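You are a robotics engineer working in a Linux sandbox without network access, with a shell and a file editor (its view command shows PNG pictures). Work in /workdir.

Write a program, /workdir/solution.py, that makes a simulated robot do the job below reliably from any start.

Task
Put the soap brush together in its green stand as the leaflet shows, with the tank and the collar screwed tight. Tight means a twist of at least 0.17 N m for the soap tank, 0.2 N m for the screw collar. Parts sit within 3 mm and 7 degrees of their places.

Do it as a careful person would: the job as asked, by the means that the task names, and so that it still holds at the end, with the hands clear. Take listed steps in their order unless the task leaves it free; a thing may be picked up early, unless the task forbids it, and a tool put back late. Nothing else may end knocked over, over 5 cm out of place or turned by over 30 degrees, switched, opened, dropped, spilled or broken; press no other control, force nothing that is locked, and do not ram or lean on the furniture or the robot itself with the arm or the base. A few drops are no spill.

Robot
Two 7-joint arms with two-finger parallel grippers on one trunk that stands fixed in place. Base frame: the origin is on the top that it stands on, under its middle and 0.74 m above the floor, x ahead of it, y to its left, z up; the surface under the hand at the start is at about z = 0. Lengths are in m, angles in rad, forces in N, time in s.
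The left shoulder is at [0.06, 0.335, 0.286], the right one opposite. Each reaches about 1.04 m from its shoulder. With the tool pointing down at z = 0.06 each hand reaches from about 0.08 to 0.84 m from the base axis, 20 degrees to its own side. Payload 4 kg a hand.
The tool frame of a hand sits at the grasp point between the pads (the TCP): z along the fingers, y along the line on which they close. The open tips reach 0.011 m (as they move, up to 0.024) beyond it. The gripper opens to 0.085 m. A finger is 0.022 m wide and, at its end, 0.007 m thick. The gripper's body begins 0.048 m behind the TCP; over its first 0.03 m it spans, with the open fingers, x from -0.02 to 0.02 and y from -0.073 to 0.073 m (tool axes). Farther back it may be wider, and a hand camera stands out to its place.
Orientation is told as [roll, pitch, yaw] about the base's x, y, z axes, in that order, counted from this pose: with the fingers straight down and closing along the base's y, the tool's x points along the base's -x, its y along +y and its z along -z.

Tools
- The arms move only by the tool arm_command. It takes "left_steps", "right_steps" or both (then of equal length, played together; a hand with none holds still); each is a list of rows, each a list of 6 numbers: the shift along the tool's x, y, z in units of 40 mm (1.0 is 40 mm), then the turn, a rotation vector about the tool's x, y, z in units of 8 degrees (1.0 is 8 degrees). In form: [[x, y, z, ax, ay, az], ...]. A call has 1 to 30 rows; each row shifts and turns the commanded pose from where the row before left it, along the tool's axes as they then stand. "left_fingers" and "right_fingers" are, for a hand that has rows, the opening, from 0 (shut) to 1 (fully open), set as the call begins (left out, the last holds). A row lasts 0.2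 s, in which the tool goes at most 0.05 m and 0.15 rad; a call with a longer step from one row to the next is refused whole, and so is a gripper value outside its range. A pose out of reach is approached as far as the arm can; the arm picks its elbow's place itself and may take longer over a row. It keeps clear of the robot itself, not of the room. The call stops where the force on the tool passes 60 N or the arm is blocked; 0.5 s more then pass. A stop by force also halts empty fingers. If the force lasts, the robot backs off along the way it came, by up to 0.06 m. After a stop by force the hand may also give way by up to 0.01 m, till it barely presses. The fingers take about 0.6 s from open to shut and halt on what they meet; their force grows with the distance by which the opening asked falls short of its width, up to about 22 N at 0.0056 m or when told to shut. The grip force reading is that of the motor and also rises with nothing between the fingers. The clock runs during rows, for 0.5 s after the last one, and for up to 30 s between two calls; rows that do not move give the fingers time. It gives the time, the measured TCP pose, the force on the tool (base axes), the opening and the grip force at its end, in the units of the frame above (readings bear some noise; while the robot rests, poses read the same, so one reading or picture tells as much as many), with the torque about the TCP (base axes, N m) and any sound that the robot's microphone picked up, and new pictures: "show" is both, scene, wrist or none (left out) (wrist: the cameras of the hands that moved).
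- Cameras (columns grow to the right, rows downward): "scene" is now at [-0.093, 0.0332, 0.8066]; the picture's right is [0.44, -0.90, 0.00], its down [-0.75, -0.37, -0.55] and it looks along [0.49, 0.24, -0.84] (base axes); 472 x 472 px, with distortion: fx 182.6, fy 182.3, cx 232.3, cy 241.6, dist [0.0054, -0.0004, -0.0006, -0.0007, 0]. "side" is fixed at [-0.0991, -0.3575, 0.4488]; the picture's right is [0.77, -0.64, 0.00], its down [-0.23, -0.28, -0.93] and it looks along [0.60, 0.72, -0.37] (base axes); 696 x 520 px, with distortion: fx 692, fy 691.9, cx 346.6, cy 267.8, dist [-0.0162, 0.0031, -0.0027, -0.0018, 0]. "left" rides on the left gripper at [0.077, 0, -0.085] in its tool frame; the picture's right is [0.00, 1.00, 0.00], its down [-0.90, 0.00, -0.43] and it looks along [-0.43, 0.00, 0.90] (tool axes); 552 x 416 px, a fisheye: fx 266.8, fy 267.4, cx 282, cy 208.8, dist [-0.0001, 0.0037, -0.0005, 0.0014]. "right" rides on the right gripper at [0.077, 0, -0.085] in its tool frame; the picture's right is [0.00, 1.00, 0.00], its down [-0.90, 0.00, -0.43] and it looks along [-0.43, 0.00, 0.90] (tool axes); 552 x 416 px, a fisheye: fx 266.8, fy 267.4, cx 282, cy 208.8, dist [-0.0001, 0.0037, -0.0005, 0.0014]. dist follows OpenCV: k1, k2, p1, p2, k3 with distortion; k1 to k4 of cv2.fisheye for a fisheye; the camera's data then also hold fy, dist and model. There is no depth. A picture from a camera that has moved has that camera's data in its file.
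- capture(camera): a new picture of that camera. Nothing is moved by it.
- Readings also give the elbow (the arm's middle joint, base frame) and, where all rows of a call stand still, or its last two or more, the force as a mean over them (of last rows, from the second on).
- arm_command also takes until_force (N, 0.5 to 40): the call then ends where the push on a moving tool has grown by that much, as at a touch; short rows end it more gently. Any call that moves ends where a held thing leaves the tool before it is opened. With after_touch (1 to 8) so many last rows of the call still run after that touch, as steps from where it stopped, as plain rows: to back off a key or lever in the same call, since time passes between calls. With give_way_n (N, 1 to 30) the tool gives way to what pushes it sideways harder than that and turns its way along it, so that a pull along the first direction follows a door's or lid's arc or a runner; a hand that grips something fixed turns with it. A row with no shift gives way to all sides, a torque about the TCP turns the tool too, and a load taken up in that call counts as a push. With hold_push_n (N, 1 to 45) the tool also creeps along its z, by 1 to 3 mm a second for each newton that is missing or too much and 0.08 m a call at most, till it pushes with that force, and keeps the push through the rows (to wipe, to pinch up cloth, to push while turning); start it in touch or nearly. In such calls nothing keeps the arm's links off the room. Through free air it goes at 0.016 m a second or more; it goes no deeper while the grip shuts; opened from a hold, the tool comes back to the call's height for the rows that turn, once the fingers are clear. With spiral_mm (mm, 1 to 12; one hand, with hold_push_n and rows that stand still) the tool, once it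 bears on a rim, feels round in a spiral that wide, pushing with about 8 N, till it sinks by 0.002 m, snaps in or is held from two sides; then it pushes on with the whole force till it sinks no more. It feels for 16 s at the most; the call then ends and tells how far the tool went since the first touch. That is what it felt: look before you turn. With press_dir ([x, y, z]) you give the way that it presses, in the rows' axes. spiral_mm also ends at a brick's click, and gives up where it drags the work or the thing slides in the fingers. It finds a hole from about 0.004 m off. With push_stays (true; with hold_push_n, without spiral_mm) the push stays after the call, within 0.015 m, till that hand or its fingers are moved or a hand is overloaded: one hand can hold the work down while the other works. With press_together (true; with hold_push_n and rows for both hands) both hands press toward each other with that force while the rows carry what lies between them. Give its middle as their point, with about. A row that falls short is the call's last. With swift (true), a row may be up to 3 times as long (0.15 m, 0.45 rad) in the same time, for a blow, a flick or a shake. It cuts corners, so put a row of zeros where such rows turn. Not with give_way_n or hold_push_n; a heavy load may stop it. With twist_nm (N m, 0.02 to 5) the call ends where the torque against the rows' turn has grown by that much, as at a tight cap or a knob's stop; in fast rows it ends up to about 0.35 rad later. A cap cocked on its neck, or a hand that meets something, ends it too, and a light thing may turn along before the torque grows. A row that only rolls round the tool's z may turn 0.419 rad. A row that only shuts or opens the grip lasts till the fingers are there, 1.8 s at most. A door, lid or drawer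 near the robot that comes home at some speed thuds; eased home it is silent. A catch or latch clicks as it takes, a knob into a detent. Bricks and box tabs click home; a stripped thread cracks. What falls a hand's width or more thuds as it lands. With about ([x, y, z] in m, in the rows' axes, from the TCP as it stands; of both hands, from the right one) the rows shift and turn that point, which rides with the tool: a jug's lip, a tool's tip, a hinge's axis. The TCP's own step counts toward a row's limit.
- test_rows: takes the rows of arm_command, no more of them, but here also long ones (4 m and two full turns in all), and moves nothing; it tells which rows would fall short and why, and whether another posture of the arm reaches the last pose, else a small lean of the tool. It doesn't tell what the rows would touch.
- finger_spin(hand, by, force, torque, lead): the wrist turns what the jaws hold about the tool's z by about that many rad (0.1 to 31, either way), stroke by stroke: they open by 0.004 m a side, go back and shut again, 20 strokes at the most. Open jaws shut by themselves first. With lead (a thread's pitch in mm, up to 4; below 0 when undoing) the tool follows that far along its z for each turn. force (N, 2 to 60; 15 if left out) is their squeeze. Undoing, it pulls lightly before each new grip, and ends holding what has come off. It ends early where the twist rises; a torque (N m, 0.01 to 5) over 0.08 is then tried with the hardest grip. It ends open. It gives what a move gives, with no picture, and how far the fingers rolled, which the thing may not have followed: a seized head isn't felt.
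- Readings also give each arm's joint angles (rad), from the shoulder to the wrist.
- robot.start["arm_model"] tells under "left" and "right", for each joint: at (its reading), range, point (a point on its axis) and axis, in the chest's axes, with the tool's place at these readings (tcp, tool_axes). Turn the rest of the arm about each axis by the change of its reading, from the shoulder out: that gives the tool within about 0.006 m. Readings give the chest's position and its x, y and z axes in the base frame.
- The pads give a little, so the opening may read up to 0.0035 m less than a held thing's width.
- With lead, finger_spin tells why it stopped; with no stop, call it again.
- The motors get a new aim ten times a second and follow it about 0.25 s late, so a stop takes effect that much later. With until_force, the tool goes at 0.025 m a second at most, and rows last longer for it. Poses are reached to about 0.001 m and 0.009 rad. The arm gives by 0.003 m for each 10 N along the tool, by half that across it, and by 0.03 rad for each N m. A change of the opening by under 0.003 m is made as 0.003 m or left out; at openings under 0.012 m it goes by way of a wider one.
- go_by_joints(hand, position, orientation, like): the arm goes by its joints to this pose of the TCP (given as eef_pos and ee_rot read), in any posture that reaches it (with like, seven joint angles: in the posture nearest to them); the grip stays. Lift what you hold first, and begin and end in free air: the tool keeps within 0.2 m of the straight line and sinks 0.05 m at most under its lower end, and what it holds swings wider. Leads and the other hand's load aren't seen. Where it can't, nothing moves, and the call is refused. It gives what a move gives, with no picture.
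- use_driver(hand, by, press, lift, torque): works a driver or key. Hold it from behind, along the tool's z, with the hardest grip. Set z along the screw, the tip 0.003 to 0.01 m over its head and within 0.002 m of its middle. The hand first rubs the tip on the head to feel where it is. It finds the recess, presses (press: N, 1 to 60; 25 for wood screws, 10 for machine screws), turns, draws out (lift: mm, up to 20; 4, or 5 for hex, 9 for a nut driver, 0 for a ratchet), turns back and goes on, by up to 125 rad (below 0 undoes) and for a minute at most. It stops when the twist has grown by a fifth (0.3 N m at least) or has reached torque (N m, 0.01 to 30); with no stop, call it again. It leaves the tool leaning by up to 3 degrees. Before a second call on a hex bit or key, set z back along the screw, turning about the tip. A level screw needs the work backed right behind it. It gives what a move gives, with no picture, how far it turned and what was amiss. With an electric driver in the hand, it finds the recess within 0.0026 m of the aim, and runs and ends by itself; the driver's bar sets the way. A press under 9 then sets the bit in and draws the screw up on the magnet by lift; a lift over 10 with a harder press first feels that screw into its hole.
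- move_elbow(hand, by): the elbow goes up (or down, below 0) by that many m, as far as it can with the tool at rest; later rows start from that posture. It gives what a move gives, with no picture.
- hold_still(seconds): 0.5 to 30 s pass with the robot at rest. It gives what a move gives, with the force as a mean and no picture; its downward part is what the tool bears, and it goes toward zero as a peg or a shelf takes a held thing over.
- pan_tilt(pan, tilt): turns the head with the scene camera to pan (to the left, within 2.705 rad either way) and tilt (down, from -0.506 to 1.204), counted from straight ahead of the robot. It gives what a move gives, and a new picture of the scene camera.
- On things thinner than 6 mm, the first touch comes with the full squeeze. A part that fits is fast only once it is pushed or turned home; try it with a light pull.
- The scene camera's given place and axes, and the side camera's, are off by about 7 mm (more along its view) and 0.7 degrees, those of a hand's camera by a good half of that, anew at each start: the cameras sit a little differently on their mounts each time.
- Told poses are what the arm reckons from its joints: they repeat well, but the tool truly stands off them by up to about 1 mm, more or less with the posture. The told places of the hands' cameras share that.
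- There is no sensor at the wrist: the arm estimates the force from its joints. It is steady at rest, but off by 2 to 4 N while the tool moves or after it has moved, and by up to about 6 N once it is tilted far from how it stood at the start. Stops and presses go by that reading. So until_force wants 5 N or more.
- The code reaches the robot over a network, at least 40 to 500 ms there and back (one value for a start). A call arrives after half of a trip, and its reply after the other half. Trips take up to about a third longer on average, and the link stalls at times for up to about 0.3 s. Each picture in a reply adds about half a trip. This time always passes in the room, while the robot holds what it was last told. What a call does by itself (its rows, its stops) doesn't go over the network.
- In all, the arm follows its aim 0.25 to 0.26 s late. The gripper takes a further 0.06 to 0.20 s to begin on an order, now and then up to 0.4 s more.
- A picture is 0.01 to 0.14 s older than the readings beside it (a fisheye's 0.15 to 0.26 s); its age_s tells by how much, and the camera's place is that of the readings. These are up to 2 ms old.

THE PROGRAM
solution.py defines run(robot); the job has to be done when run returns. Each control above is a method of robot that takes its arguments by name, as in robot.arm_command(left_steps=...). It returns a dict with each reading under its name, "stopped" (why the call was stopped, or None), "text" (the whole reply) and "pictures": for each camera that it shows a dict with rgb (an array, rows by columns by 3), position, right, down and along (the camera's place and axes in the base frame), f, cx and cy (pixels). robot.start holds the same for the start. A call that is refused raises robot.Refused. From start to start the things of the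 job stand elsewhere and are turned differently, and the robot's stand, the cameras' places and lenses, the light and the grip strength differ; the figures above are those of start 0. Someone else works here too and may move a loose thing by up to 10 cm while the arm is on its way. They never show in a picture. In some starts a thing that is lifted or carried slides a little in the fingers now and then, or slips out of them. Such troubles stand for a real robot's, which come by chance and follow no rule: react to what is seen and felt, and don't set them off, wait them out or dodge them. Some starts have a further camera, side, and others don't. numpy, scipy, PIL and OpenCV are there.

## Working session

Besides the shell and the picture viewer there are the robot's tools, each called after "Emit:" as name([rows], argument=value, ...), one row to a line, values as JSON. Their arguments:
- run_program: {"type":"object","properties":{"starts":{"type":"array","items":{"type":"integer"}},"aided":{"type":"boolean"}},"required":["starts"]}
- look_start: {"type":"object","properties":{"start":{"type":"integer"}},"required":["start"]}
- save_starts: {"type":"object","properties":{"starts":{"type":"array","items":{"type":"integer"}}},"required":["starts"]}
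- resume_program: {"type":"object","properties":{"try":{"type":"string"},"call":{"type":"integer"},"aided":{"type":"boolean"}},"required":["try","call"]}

Start 0 reads:
time_s: 0.0
left_eef_pos: [0.3698, 0.4732, 0.3204]
left_ee_rot: [0.0, 0.0, 0.0]
left_wrist_force: [0.0, 0.0, 0.0]
left_torque: [0.0, 0.0, 0.0]
left_width: 0.0851
left_finger_force: 0.0
left_joint angles: [-0.021, 0.08, 0.456, 1.74, -0.037, 1.33, -2.656]
left_elbow: [0.0959, 0.3371, 0.7051]
right_eef_pos: [0.3718, 0.0569, 0.2898]
right_ee_rot: [0.002, 0.0, 0.0]
right_wrist_force: [0.0, 0.0, 0.0]
right_torque: [0.0, 0.0, 0.0]
right_width: 0.0851
right_finger_force: 0.0
right_joint angles: [0.935, 0.464, 0.077, 1.309, -0.035, 1.37, 2.281]
right_elbow: [0.176, -0.1809, 0.662]
chest position: [-0.0002, -0.0, 0.2858]
chest axes: [[1.0, 0.0, 0.0], [0.0, 1.0, 0.0], [0.0, 0.0, 1.0]]
head pan, tilt: [0.461, 0.988]
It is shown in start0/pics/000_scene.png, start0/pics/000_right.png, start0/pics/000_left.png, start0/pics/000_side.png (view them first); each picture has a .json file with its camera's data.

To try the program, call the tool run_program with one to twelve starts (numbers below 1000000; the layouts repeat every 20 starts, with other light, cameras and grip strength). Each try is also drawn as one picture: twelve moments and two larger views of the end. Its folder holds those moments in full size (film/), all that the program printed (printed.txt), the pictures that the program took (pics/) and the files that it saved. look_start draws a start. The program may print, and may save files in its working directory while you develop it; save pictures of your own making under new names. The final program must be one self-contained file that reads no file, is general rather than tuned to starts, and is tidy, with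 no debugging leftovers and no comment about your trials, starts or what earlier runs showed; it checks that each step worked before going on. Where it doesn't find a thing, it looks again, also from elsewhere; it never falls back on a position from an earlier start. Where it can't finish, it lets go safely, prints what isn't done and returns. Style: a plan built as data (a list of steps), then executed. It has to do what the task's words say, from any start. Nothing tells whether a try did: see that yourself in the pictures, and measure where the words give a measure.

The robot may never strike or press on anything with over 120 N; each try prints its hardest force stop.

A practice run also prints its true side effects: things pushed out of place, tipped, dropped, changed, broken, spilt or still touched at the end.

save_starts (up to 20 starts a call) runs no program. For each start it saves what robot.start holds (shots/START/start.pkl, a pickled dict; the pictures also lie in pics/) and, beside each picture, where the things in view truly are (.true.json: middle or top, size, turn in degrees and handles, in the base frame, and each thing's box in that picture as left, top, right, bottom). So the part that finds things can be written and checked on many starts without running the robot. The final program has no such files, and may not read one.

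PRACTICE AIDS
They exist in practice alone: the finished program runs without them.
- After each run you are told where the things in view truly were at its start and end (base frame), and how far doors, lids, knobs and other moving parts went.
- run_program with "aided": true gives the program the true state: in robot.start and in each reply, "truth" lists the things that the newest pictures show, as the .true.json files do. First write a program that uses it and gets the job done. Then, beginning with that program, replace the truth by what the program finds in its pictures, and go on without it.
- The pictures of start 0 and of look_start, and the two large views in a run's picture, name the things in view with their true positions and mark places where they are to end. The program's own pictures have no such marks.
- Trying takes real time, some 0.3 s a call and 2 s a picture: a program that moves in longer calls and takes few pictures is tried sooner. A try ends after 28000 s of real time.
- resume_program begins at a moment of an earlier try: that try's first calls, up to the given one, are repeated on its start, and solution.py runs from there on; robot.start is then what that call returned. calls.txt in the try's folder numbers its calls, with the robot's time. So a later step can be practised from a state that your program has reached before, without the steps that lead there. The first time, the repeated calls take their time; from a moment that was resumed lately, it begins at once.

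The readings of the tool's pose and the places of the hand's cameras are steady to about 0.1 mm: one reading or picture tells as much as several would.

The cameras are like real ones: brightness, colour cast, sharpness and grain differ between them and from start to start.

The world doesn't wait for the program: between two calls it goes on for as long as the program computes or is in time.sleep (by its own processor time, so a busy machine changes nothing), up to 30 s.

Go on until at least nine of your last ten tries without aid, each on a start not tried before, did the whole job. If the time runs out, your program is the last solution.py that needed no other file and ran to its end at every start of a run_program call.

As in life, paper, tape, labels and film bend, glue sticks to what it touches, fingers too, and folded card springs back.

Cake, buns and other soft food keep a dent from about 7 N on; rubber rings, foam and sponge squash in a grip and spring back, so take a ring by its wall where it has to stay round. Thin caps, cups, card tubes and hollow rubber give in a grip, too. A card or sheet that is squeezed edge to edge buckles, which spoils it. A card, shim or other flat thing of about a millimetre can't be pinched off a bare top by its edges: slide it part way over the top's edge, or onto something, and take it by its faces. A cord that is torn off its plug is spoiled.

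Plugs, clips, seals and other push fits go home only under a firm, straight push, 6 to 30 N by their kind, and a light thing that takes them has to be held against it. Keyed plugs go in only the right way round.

```bash
cd /workdir; ls -laR . | head -50; cat start0/pics/*.json; nproc; free -g; python3 -c "import numpy, scipy, cv2, PIL; print(numpy.__version__, scipy.__version__, cv2.__version__, PIL.__version__)"; python3 --version
```

```text
.:
total 16
drwxr-xr-x  4 agent agent 4096 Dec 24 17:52 .
drwxr-xr-x 22 root  root  4096 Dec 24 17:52 ..
drwxr-xr-x  2 agent agent 4096 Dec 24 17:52 pics
drwxr-xr-x  3 agent agent 4096 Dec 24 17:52 start0

./pics:
total 8
drwxr-xr-x 2 agent agent 4096 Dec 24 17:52 .
drwxr-xr-x 4 agent agent 4096 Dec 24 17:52 ..

./start0:
total 12
drwxr-xr-x 3 agent agent 4096 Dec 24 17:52 .
drwxr-xr-x 4 agent agent 4096 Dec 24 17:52 ..
drwxr-xr-x 2 agent agent 4096 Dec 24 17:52 pics

./start0/pics:
total 1520
drwxr-xr-x 2 agent agent   4096 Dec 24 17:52 .
drwxr-xr-x 3 agent agent   4096 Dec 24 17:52 ..
-rw-r--r-- 1 agent agent    272 Jan  1  1970 000_left.json
-rw-r--r-- 1 agent agent 320431 Jan  1  1970 000_left.png
-rw-r--r-- 1 agent agent    270 Jan  1  1970 000_right.json
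-rw-r--r-- 1 agent agent 315616 Jan  1  1970 000_right.png
-rw-r--r-- 1 agent agent    278 Jan  1  1970 000_scene.json
-rw-r--r-- 1 agent agent 311860 Jan  1  1970 000_scene.png
-rw-r--r-- 1 agent agent    278 Jan  1  1970 000_side.json
-rw-r--r-- 1 agent agent 572499 Jan  1  1970 000_side.png
{"position": [0.2914, 0.4723, 0.4058], "right": [0.0003, 1.0, 0.0003], "down": [0.9027, -0.0004, 0.4301], "along": [0.4301, 0.0001, -0.9027], "f": 266.8, "cx": 282.0, "cy": 208.8, "fy": 267.4, "dist": [-0.0001, 0.0037, -0.0005, 0.0014], "model": "fisheye", "age_s": 0.171}{"position": [0.2949, 0.0556, 0.3752], "right": [-0.0, 1.0, 0.0014], "down": [0.9026, -0.0007, 0.4304], "along": [0.4304, 0.0013, -0.9026], "f": 266.8, "cx": 282.0, "cy": 208.8, "fy": 267.4, "dist": [-0.0001, 0.0037, -0.0005, 0.0014], "model": "fisheye", "age_s": 0.196}{"position": [-0.093, 0.0332, 0.8066], "right": [0.4444, -0.8958, 0.0], "down": [-0.7483, -0.3712, -0.5499], "along": [0.4926, 0.2443, -0.8353], "f": 182.6, "cx": 232.3, "cy": 241.6, "fy": 182.3, "dist": [0.0054, -0.0004, -0.0006, -0.0007, 0], "model": "radial", "age_s": 0.029}{"position": [-0.0991, -0.3575, 0.4488], "right": [0.769, -0.6393, 0.0], "down": [-0.2336, -0.281, -0.9308], "along": [0.5951, 0.7158, -0.3655], "f": 692.0, "cx": 346.6, "cy": 267.8, "fy": 691.9, "dist": [-0.0162, 0.0031, -0.0027, -0.0018, 0], "model": "radial", "age_s": 0.094}2
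               total        used        free      shared  buff/cache   available
Mem:               3           0           3           0           0           3
Swap:              0           0           0
2.3.5 1.16.1 4.12.0 12.3.0
Python 3.13.15
```

View /workdir/start0/pics/000_scene.png

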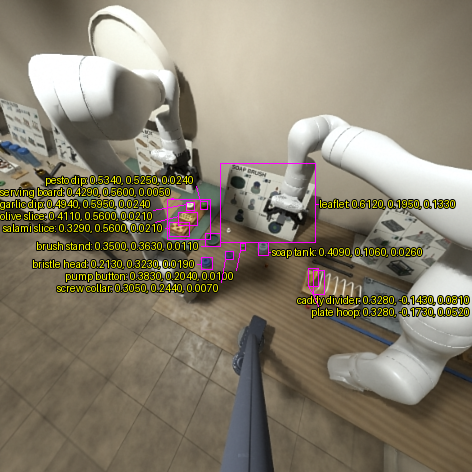

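View /workdir/start0/pics/000_right.png

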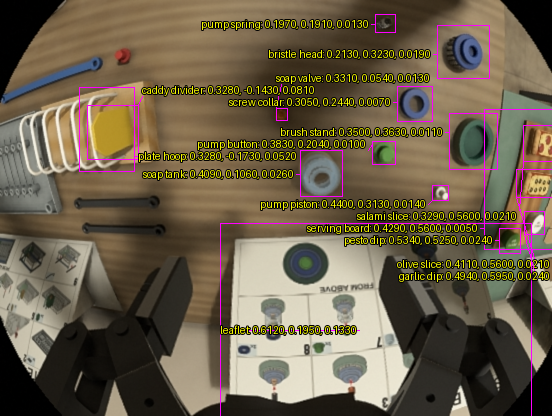

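View /workdir/start0/pics/000_left.png

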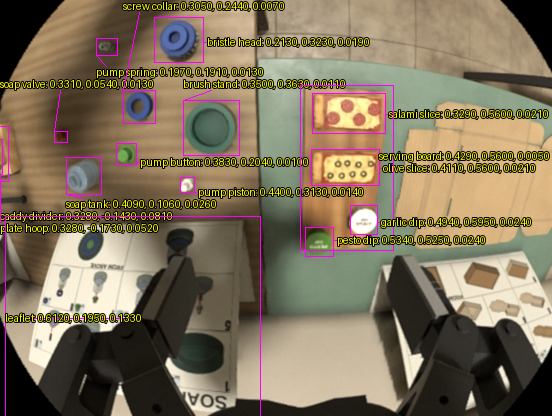

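View /workdir/start0/pics/000_side.png

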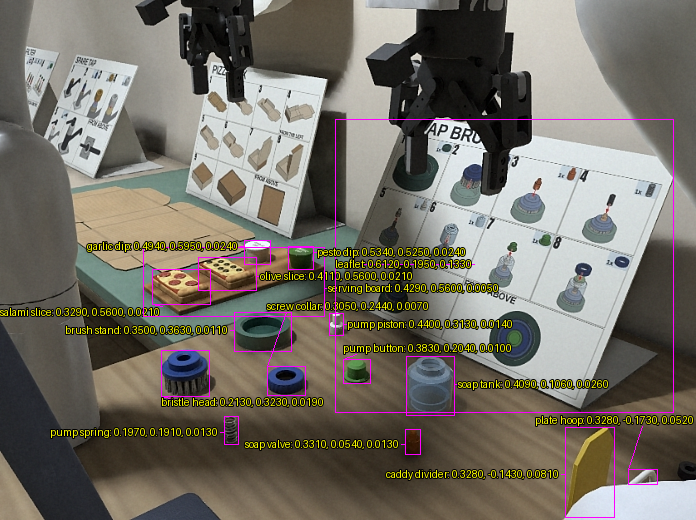

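Emit:
save_starts(starts=[0,1,2,3,4,5,6,7,8,9,10,11,12,13,14,15,16,17,18,19])

```text
shots/0: start.pkl, pics/000_scene.true.json, pics/000_right.true.json, pics/000_left.true.json, pics/000_side.true.json
shots/1: start.pkl, pics/000_scene.true.json, pics/000_right.true.json, pics/000_left.true.json, pics/000_side.true.json
shots/2: start.pkl, pics/000_scene.true.json, pics/000_right.true.json, pics/000_left.true.json, pics/000_side.true.json
shots/3: start.pkl, pics/000_scene.true.json, pics/000_right.true.json, pics/000_left.true.json, pics/000_side.true.json
shots/4: start.pkl, pics/000_scene.true.json, pics/000_right.true.json, pics/000_left.true.json, pics/000_side.true.json
shots/5: start.pkl, pics/000_scene.true.json, pics/000_right.true.json, pics/000_left.true.json, pics/000_side.true.json
shots/6: start.pkl, pics/000_scene.true.json, pics/000_right.true.json, pics/000_left.true.json, pics/000_side.true.json
shots/7: start.pkl, pics/000_scene.true.json, pics/000_right.true.json, pics/000_left.true.json, pics/000_side.true.json
shots/8: start.pkl, pics/000_scene.true.json, pics/000_right.true.json, pics/000_left.true.json, pics/000_side.true.json
shots/9: start.pkl, pics/000_scene.true.json, pics/000_right.true.json, pics/000_left.true.json, pics/000_side.true.json
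shots/10: start.pkl, pics/000_scene.true.json, pics/000_right.true.json, pics/000_left.true.json, pics/000_side.true.json
shots/11: start.pkl, pics/000_scene.true.json, pics/000_right.true.json, pics/000_left.true.json, pics/000_side.true.json
shots/12: start.pkl, pics/000_scene.true.json, pics/000_right.true.json, pics/000_left.true.json, pics/000_side.true.json
shots/13: start.pkl, pics/000_scene.true.json, pics/000_right.true.json, pics/000_left.true.json, pics/000_side.true.json
shots/14: start.pkl, pics/000_scene.true.json, pics/000_right.true.json, pics/000_left.true.json, pics/000_side.true.json
shots/15: start.pkl, pics/000_scene.true.json, pics/000_right.true.json, pics/000_left.true.json, pics/000_side.true.json
shots/16: start.pkl, pics/000_scene.true.json, pics/000_right.true.json, pics/000_left.true.json, pics/000_side.true.json
shots/17: start.pkl, pics/000_scene.true.json, pics/000_right.true.json, pics/000_left.true.json, pics/000_side.true.json
shots/18: start.pkl, pics/000_scene.true.json, pics/000_right.true.json, pics/000_left.true.json, pics/000_side.true.json
shots/19: start.pkl, pics/000_scene.true.json, pics/000_right.true.json, pics/000_left.true.json, pics/000_side.true.json
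```

```bash
cd /workdir; ls -R shots/0; cat shots/0/pics/000_side.true.json; echo; cat shots/0/pics/000_right.true.json; python3 -c "
import pickle
d=pickle.load(open('shots/0/start.pkl','rb'))
for k,v in d.items():
    if k=='pictures':
        for c,p in v.items(): print(c,{a:(b.shape if a=='rgb' else b) for a,b in p.items()})
    else: print(k,':',v)
"
```

```text
shots/0:
pics
start.pkl

shots/0/pics:
000_left.json
000_left.png
000_left.true.json
000_right.json
000_right.png
000_right.true.json
000_scene.json
000_scene.png
000_scene.true.json
000_side.json
000_side.png
000_side.true.json
{"time_s": 0.0, "things": [{"name": "brush stand", "centre": [0.35, 0.363, 0.011], "size": [0.076, 0.076, 0.022], "yaw": 145.0, "tilt": 0, "foot_top_z": [0.0, 0.022], "box": [234, 312, 291, 351]}, {"name": "bristle head", "centre": [0.213, 0.323, 0.019], "size": [0.054, 0.054, 0.038], "yaw": 25.0, "tilt": 0, "foot_top_z": [0.0, 0.038], "box": [161, 350, 209, 396]}, {"name": "soap valve", "centre": [0.331, 0.054, 0.013], "size": [0.015, 0.015, 0.025], "yaw": -149.0, "tilt": 0, "foot_top_z": [0.0, 0.025], "box": [405, 429, 420, 454]}, {"name": "pump spring", "centre": [0.197, 0.191, 0.013], "size": [0.014, 0.014, 0.026], "yaw": 69.0, "tilt": 0, "foot_top_z": [0.0, 0.026], "box": [224, 416, 238, 444]}, {"name": "pump piston", "centre": [0.44, 0.313, 0.014], "size": [0.019, 0.019, 0.028], "yaw": -111.0, "tilt": 0, "foot_top_z": [0.0, 0.028], "box": [329, 313, 343, 335]}, {"name": "pump button", "centre": [0.383, 0.204, 0.01], "size": [0.033, 0.033, 0.02], "yaw": 48.0, "tilt": 0, "foot_top_z": [0.0, 0.02], "box": [343, 359, 370, 383]}, {"name": "soap tank", "centre": [0.409, 0.106, 0.026], "size": [0.052, 0.052, 0.052], "yaw": -127.0, "tilt": 0, "foot_top_z": [0.0, 0.052], "box": [406,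 356, 454, 415]}, {"name": "screw collar", "centre": [0.305, 0.244, 0.007], "size": [0.044, 0.044, 0.014], "yaw": -36.0, "tilt": 0, "foot_top_z": [0.0, 0.014], "box": [267, 366, 305, 395]}, {"name": "caddy divider", "centre": [0.328, -0.143, 0.081], "size": [0.051, 0.004, 0.098], "yaw": 0.0, "tilt": 0, "foot_top_z": [0.032, 0.13], "box": [565, 427, 614, 517]}, {"name": "salami slice", "centre": [0.329, 0.56, 0.021], "size": [0.1, 0.05, 0.021], "yaw": -90.0, "tilt": 0, "foot_top_z": [0.01, 0.031], "box": [152, 269, 210, 304]}, {"name": "olive slice", "centre": [0.411, 0.56, 0.021], "size": [0.1, 0.05, 0.021], "yaw": -90.0, "tilt": 0, "foot_top_z": [0.01, 0.031], "box": [198, 257, 256, 290]}, {"name": "plate hoop", "centre": [0.328, -0.173, 0.052], "size": [0.005, 0.096, 0.095], "yaw": -90.0, "tilt": 0, "foot_top_z": [0.004, 0.099], "box": [628, 469, 657, 484]}, {"name": "serving board", "centre": [0.429, 0.56, 0.005], "size": [0.124, 0.27, 0.01], "yaw": -90.0, "tilt": 0, "foot_top_z": [0.0, 0.01], "box": [143, 247, 324, 316]}, {"name": "leaflet", "centre": [0.612, 0.195, 0.133], "size": [0.42, 0.193, 0.265], "yaw": -88.0, "tilt": 0, "foot_top_z": [0.0, 0.265], "box": [335, 119, 673, 412]}, {"name": "pesto dip", "centre": [0.534, 0.525, 0.024], "size": [0.044, 0.044, 0.027], "yaw": -90.0, "tilt": 0, "foot_top_z": [0.01, 0.037], "box": [288, 246, 313, 269]}, {"name": "garlic dip", "centre": [0.494, 0.595, 0.024], "size": [0.044, 0.044, 0.027], "yaw": -90.0, "tilt": 0, "foot_top_z": [0.01, 0.037], "box": [244, 240, 270, 264]}]}
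{"time_s": 0.0, "things": [{"name": "brush stand", "centre": [0.35, 0.363, 0.011], "size": [0.076, 0.076, 0.022], "yaw": 145.0, "tilt": 0, "foot_top_z": [0.0, 0.022], "box": [449, 113, 497, 169]}, {"name": "bristle head", "centre": [0.213, 0.323, 0.019], "size": [0.054, 0.054, 0.038], "yaw": 25.0, "tilt": 0, "foot_top_z": [0.0, 0.038], "box": [437, 25, 489, 78]}, {"name": "soap valve", "centre": [0.331, 0.054, 0.013], "size": [0.015, 0.015, 0.025], "yaw": -149.0, "tilt": 0, "foot_top_z": [0.0, 0.025], "box": [276, 108, 287, 120]}, {"name": "pump spring", "centre": [0.197, 0.191, 0.013], "size": [0.014, 0.014, 0.026], "yaw": 69.0, "tilt": 0, "foot_top_z": [0.0, 0.026], "box": [375, 14, 395, 32]}, {"name": "pump piston", "centre": [0.44, 0.313, 0.014], "size": [0.019, 0.019, 0.028], "yaw": -111.0, "tilt": 0, "foot_top_z": [0.0, 0.028], "box": [432, 185, 448, 200]}, {"name": "pump button", "centre": [0.383, 0.204, 0.01], "size": [0.033, 0.033, 0.02], "yaw": 48.0, "tilt": 0, "foot_top_z": [0.0, 0.02], "box": [372, 141, 395, 164]}, {"name": "soap tank", "centre": [0.409, 0.106, 0.026], "size": [0.052, 0.052, 0.052], "yaw": -127.0, "tilt": 0, "foot_top_z": [0.0, 0.052], "box": [300, 150, 342, 196]}, {"name": "screw collar", "centre": [0.305, 0.244, 0.007], "size": [0.044, 0.044, 0.014], "yaw": -36.0, "tilt": 0, "foot_top_z": [0.0, 0.014], "box": [397, 86, 432, 121]}, {"name": "caddy divider", "centre": [0.328, -0.143, 0.081], "size": [0.051, 0.004, 0.098], "yaw": 0.0, "tilt": 0, "foot_top_z": [0.032, 0.13], "box": [87, 105, 138, 159]}, {"name": "salami slice", "centre": [0.329, 0.56, 0.021], "size": [0.1, 0.05, 0.021], "yaw": -90.0, "tilt": 0, "foot_top_z": [0.01, 0.031], "box": [523, 125, 563, 161]}, {"name": "olive slice", "centre": [0.411, 0.56, 0.021], "size": [0.1, 0.05,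 0.021], "yaw": -90.0, "tilt": 0, "foot_top_z": [0.01, 0.031], "box": [516, 169, 553, 197]}, {"name": "plate hoop", "centre": [0.328, -0.173, 0.052], "size": [0.005, 0.096, 0.095], "yaw": -90.0, "tilt": 0, "foot_top_z": [0.004, 0.099], "box": [79, 87, 134, 171]}, {"name": "serving board", "centre": [0.429, 0.56, 0.005], "size": [0.124, 0.27, 0.01], "yaw": -90.0, "tilt": 0, "foot_top_z": [0.0, 0.01], "box": [484, 109, 563, 249]}, {"name": "leaflet", "centre": [0.612, 0.195, 0.133], "size": [0.42, 0.193, 0.265], "yaw": -88.0, "tilt": 0, "foot_top_z": [0.0, 0.265], "box": [220, 223, 531, 435]}, {"name": "pesto dip", "centre": [0.534, 0.525, 0.024], "size": [0.044, 0.044, 0.027], "yaw": -90.0, "tilt": 0, "foot_top_z": [0.01, 0.037], "box": [499, 228, 520, 253]}, {"name": "garlic dip", "centre": [0.494, 0.595, 0.024], "size": [0.044, 0.044, 0.027], "yaw": -90.0, "tilt": 0, "foot_top_z": [0.01, 0.037], "box": [524, 211, 544, 234]}]}stopped : None
text : time_s: 0.0
left_eef_pos: [0.3698, 0.4732, 0.3204]
left_ee_rot: [0.0, 0.0, 0.0]
left_wrist_force: [0.0, 0.0, 0.0]
left_torque: [0.0, 0.0, 0.0]
left_width: 0.0851
left_finger_force: 0.0
left_joint angles: [-0.021, 0.08, 0.456, 1.74, -0.037, 1.33, -2.656]
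left_elbow: [0.0959, 0.3371, 0.7051]
right_eef_pos: [0.3718, 0.0569, 0.2898]
right_ee_rot: [0.002, 0.0, 0.0]
right_wrist_force: [0.0, 0.0, 0.0]
right_torque: [0.0, 0.0, 0.0]
right_width: 0.0851
right_finger_force: 0.0
right_joint angles: [0.935, 0.464, 0.077, 1.309, -0.035, 1.37, 2.281]
right_elbow: [0.176, -0.1809, 0.662]
chest position: [-0.0002, -0.0, 0.2858]
chest axes: [[1.0, 0.0, 0.0], [0.0, 1.0, 0.0], [0.0, 0.0, 1.0]]
head pan, tilt: [0.461, 0.988]
time_s : 0.0
left_eef_pos : [0.3698, 0.4732, 0.3204]
left_ee_rot : [0.0, 0.0, 0.0]
left_wrist_force : [0.0, 0.0, 0.0]
left_torque : [0.0, 0.0, 0.0]
left_width : 0.0851
left_finger_force : 0.0
left_joint angles : [-0.021, 0.08, 0.456, 1.74, -0.037, 1.33, -2.656]
left_elbow : [0.0959, 0.3371, 0.7051]
right_eef_pos : [0.3718, 0.0569, 0.2898]
right_ee_rot : [0.002, 0.0, 0.0]
right_wrist_force : [0.0, 0.0, 0.0]
right_torque : [0.0, 0.0, 0.0]
right_width : 0.0851
right_finger_force : 0.0
right_joint angles : [0.935, 0.464, 0.077, 1.309, -0.035, 1.37, 2.281]
right_elbow : [0.176, -0.1809, 0.662]
chest position : [-0.0002, -0.0, 0.2858]
chest axes : [[1.0, 0.0, 0.0], [0.0, 1.0, 0.0], [0.0, 0.0, 1.0]]
head pan, tilt : [0.461, 0.988]
scene {'position': array([-0.093 ,  0.0332,  0.8066]), 'right': array([ 0.4444, -0.8958,  0.    ]), 'down': array([-0.7483, -0.3712, -0.5499]), 'along': array([ 0.4926,  0.2443, -0.8353]), 'f': 182.6, 'cx': 232.3, 'cy': 241.6, 'fy': 182.3, 'dist': array([ 0.0054, -0.0004, -0.0006, -0.0007,  0.    ]), 'model': 'radial', 'age_s': 0.029, 'rgb': (472, 472, 3)}
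right {'position': array([0.2949, 0.0556, 0.3752]), 'right': array([-0.    ,  1.    ,  0.0014]), 'down': array([ 9.026e-01, -7.000e-04,  4.304e-01]), 'along': array([ 0.4304,  0.0013, -0.9026]), 'f': 266.8, 'cx': 282.0, 'cy': 208.8, 'fy': 267.4, 'dist': array([-0.0001,  0.0037, -0.0005,  0.0014]), 'model': 'fisheye', 'age_s': 0.196, 'rgb': (416, 552, 3)}
left {'position': array([0.2914, 0.4723, 0.4058]), 'right': array([3.e-04, 1.e+00, 3.e-04]), 'down': array([ 9.027e-01, -4.000e-04,  4.301e-01]), 'along': array([ 4.301e-01,  1.000e-04, -9.027e-01]), 'f': 266.8, 'cx': 282.0, 'cy': 208.8, 'fy': 267.4, 'dist': array([-0.0001,  0.0037, -0.0005,  0.0014]), 'model': 'fisheye', 'age_s': 0.171, 'rgb': (416, 552, 3)}
side {'position': array([-0.0991, -0.3575,  0.4488]), 'right': array([ 0.769 , -0.6393,  0.    ]), 'down': array([-0.2336, -0.281 , -0.9308]), 'along': array([ 0.5951,  0.7158, -0.3655]), 'f': 692.0, 'cx': 346.6, 'cy': 267.8, 'fy': 691.9, 'dist': array([-0.0162,  0.0031, -0.0027, -0.0018,  0.    ]), 'model': 'radial', 'age_s': 0.094, 'rgb': (520, 696, 3)}
arm_model : {'left': {'at': [-0.02129, 0.08029, 0.45571, 1.73922, -0.0363, 1.33046, -2.65691], 'range': [[-3.05433, 3.05433], [-2.19911, 2.19911], [-3.05433, 3.05433], [0.03491, 2.53073], [-3.05433, 3.05433], [-2.04204, 2.04204], [-3.05433, 3.05433]], 'point': [[0.06, 0.33, -0.1283], [0.0599, 0.3354, 0.0], [0.0766, 0.3421, 0.2097], [0.0964, 0.3368, 0.4192], [0.2785, 0.4254, 0.3694], [0.3696, 0.4732, 0.3441], [0.3696, 0.473, 0.1767]], 'axis': [[0.0, 0.0, -1.0], [-0.0213, 0.9998, 0.0], [0.0802, 0.0017, 0.9968], [-0.4578, 0.8884, 0.0353], [0.8595, 0.4524, -0.2381], [-0.4657, 0.8849, 0.0], [-0.0001, 0.0, -1.0]], 'slides': [False, False, False, False, False, False, False], 'tcp': [0.3696, 0.473, 0.0346], 'tool_axes': [[-1.0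, 0.0002, 0.0001], [0.0002, 1.0, 0.0], [-0.0001, 0.0, -1.0]]}, 'right': {'at': [0.93585, 0.46356, 0.07645, 1.30882, -0.0356, 1.36973, 2.2808], 'range': [[-3.05433, 3.05433], [-2.19911, 2.19911], [-3.05433, 3.05433], [0.03491, 2.53073], [-3.05433, 3.05433], [-2.04204, 2.04204], [-3.05433, 3.05433]], 'point': [[0.06, -0.33, -0.1283], [0.0643, -0.3332, 0.0], [0.1253, -0.2612, 0.1882], [0.1762, -0.1814, 0.3762], [0.3045, -0.0224, 0.3345], [0.3721, 0.0564, 0.3134], [0.3719, 0.0567, 0.1459]], 'axis': [[0.0, 0.0, 1.0], [-0.8051, 0.5931, 0.0], [-0.2652, -0.36, -0.8945], [-0.7622, 0.6464, -0.0342], [-0.639, -0.743, 0.199], [-0.7581, 0.6522, 0.0008], [0.0001, -0.0011, 1.0]], 'slides': [False, False, False, False, False, False, False], 'tcp': [0.3719, 0.0569, 0.0039], 'tool_axes': [[-1.0, 0.0004, 0.0001], [0.0004, 1.0, 0.0011], [-0.0001, 0.0011, -1.0]]}}
```

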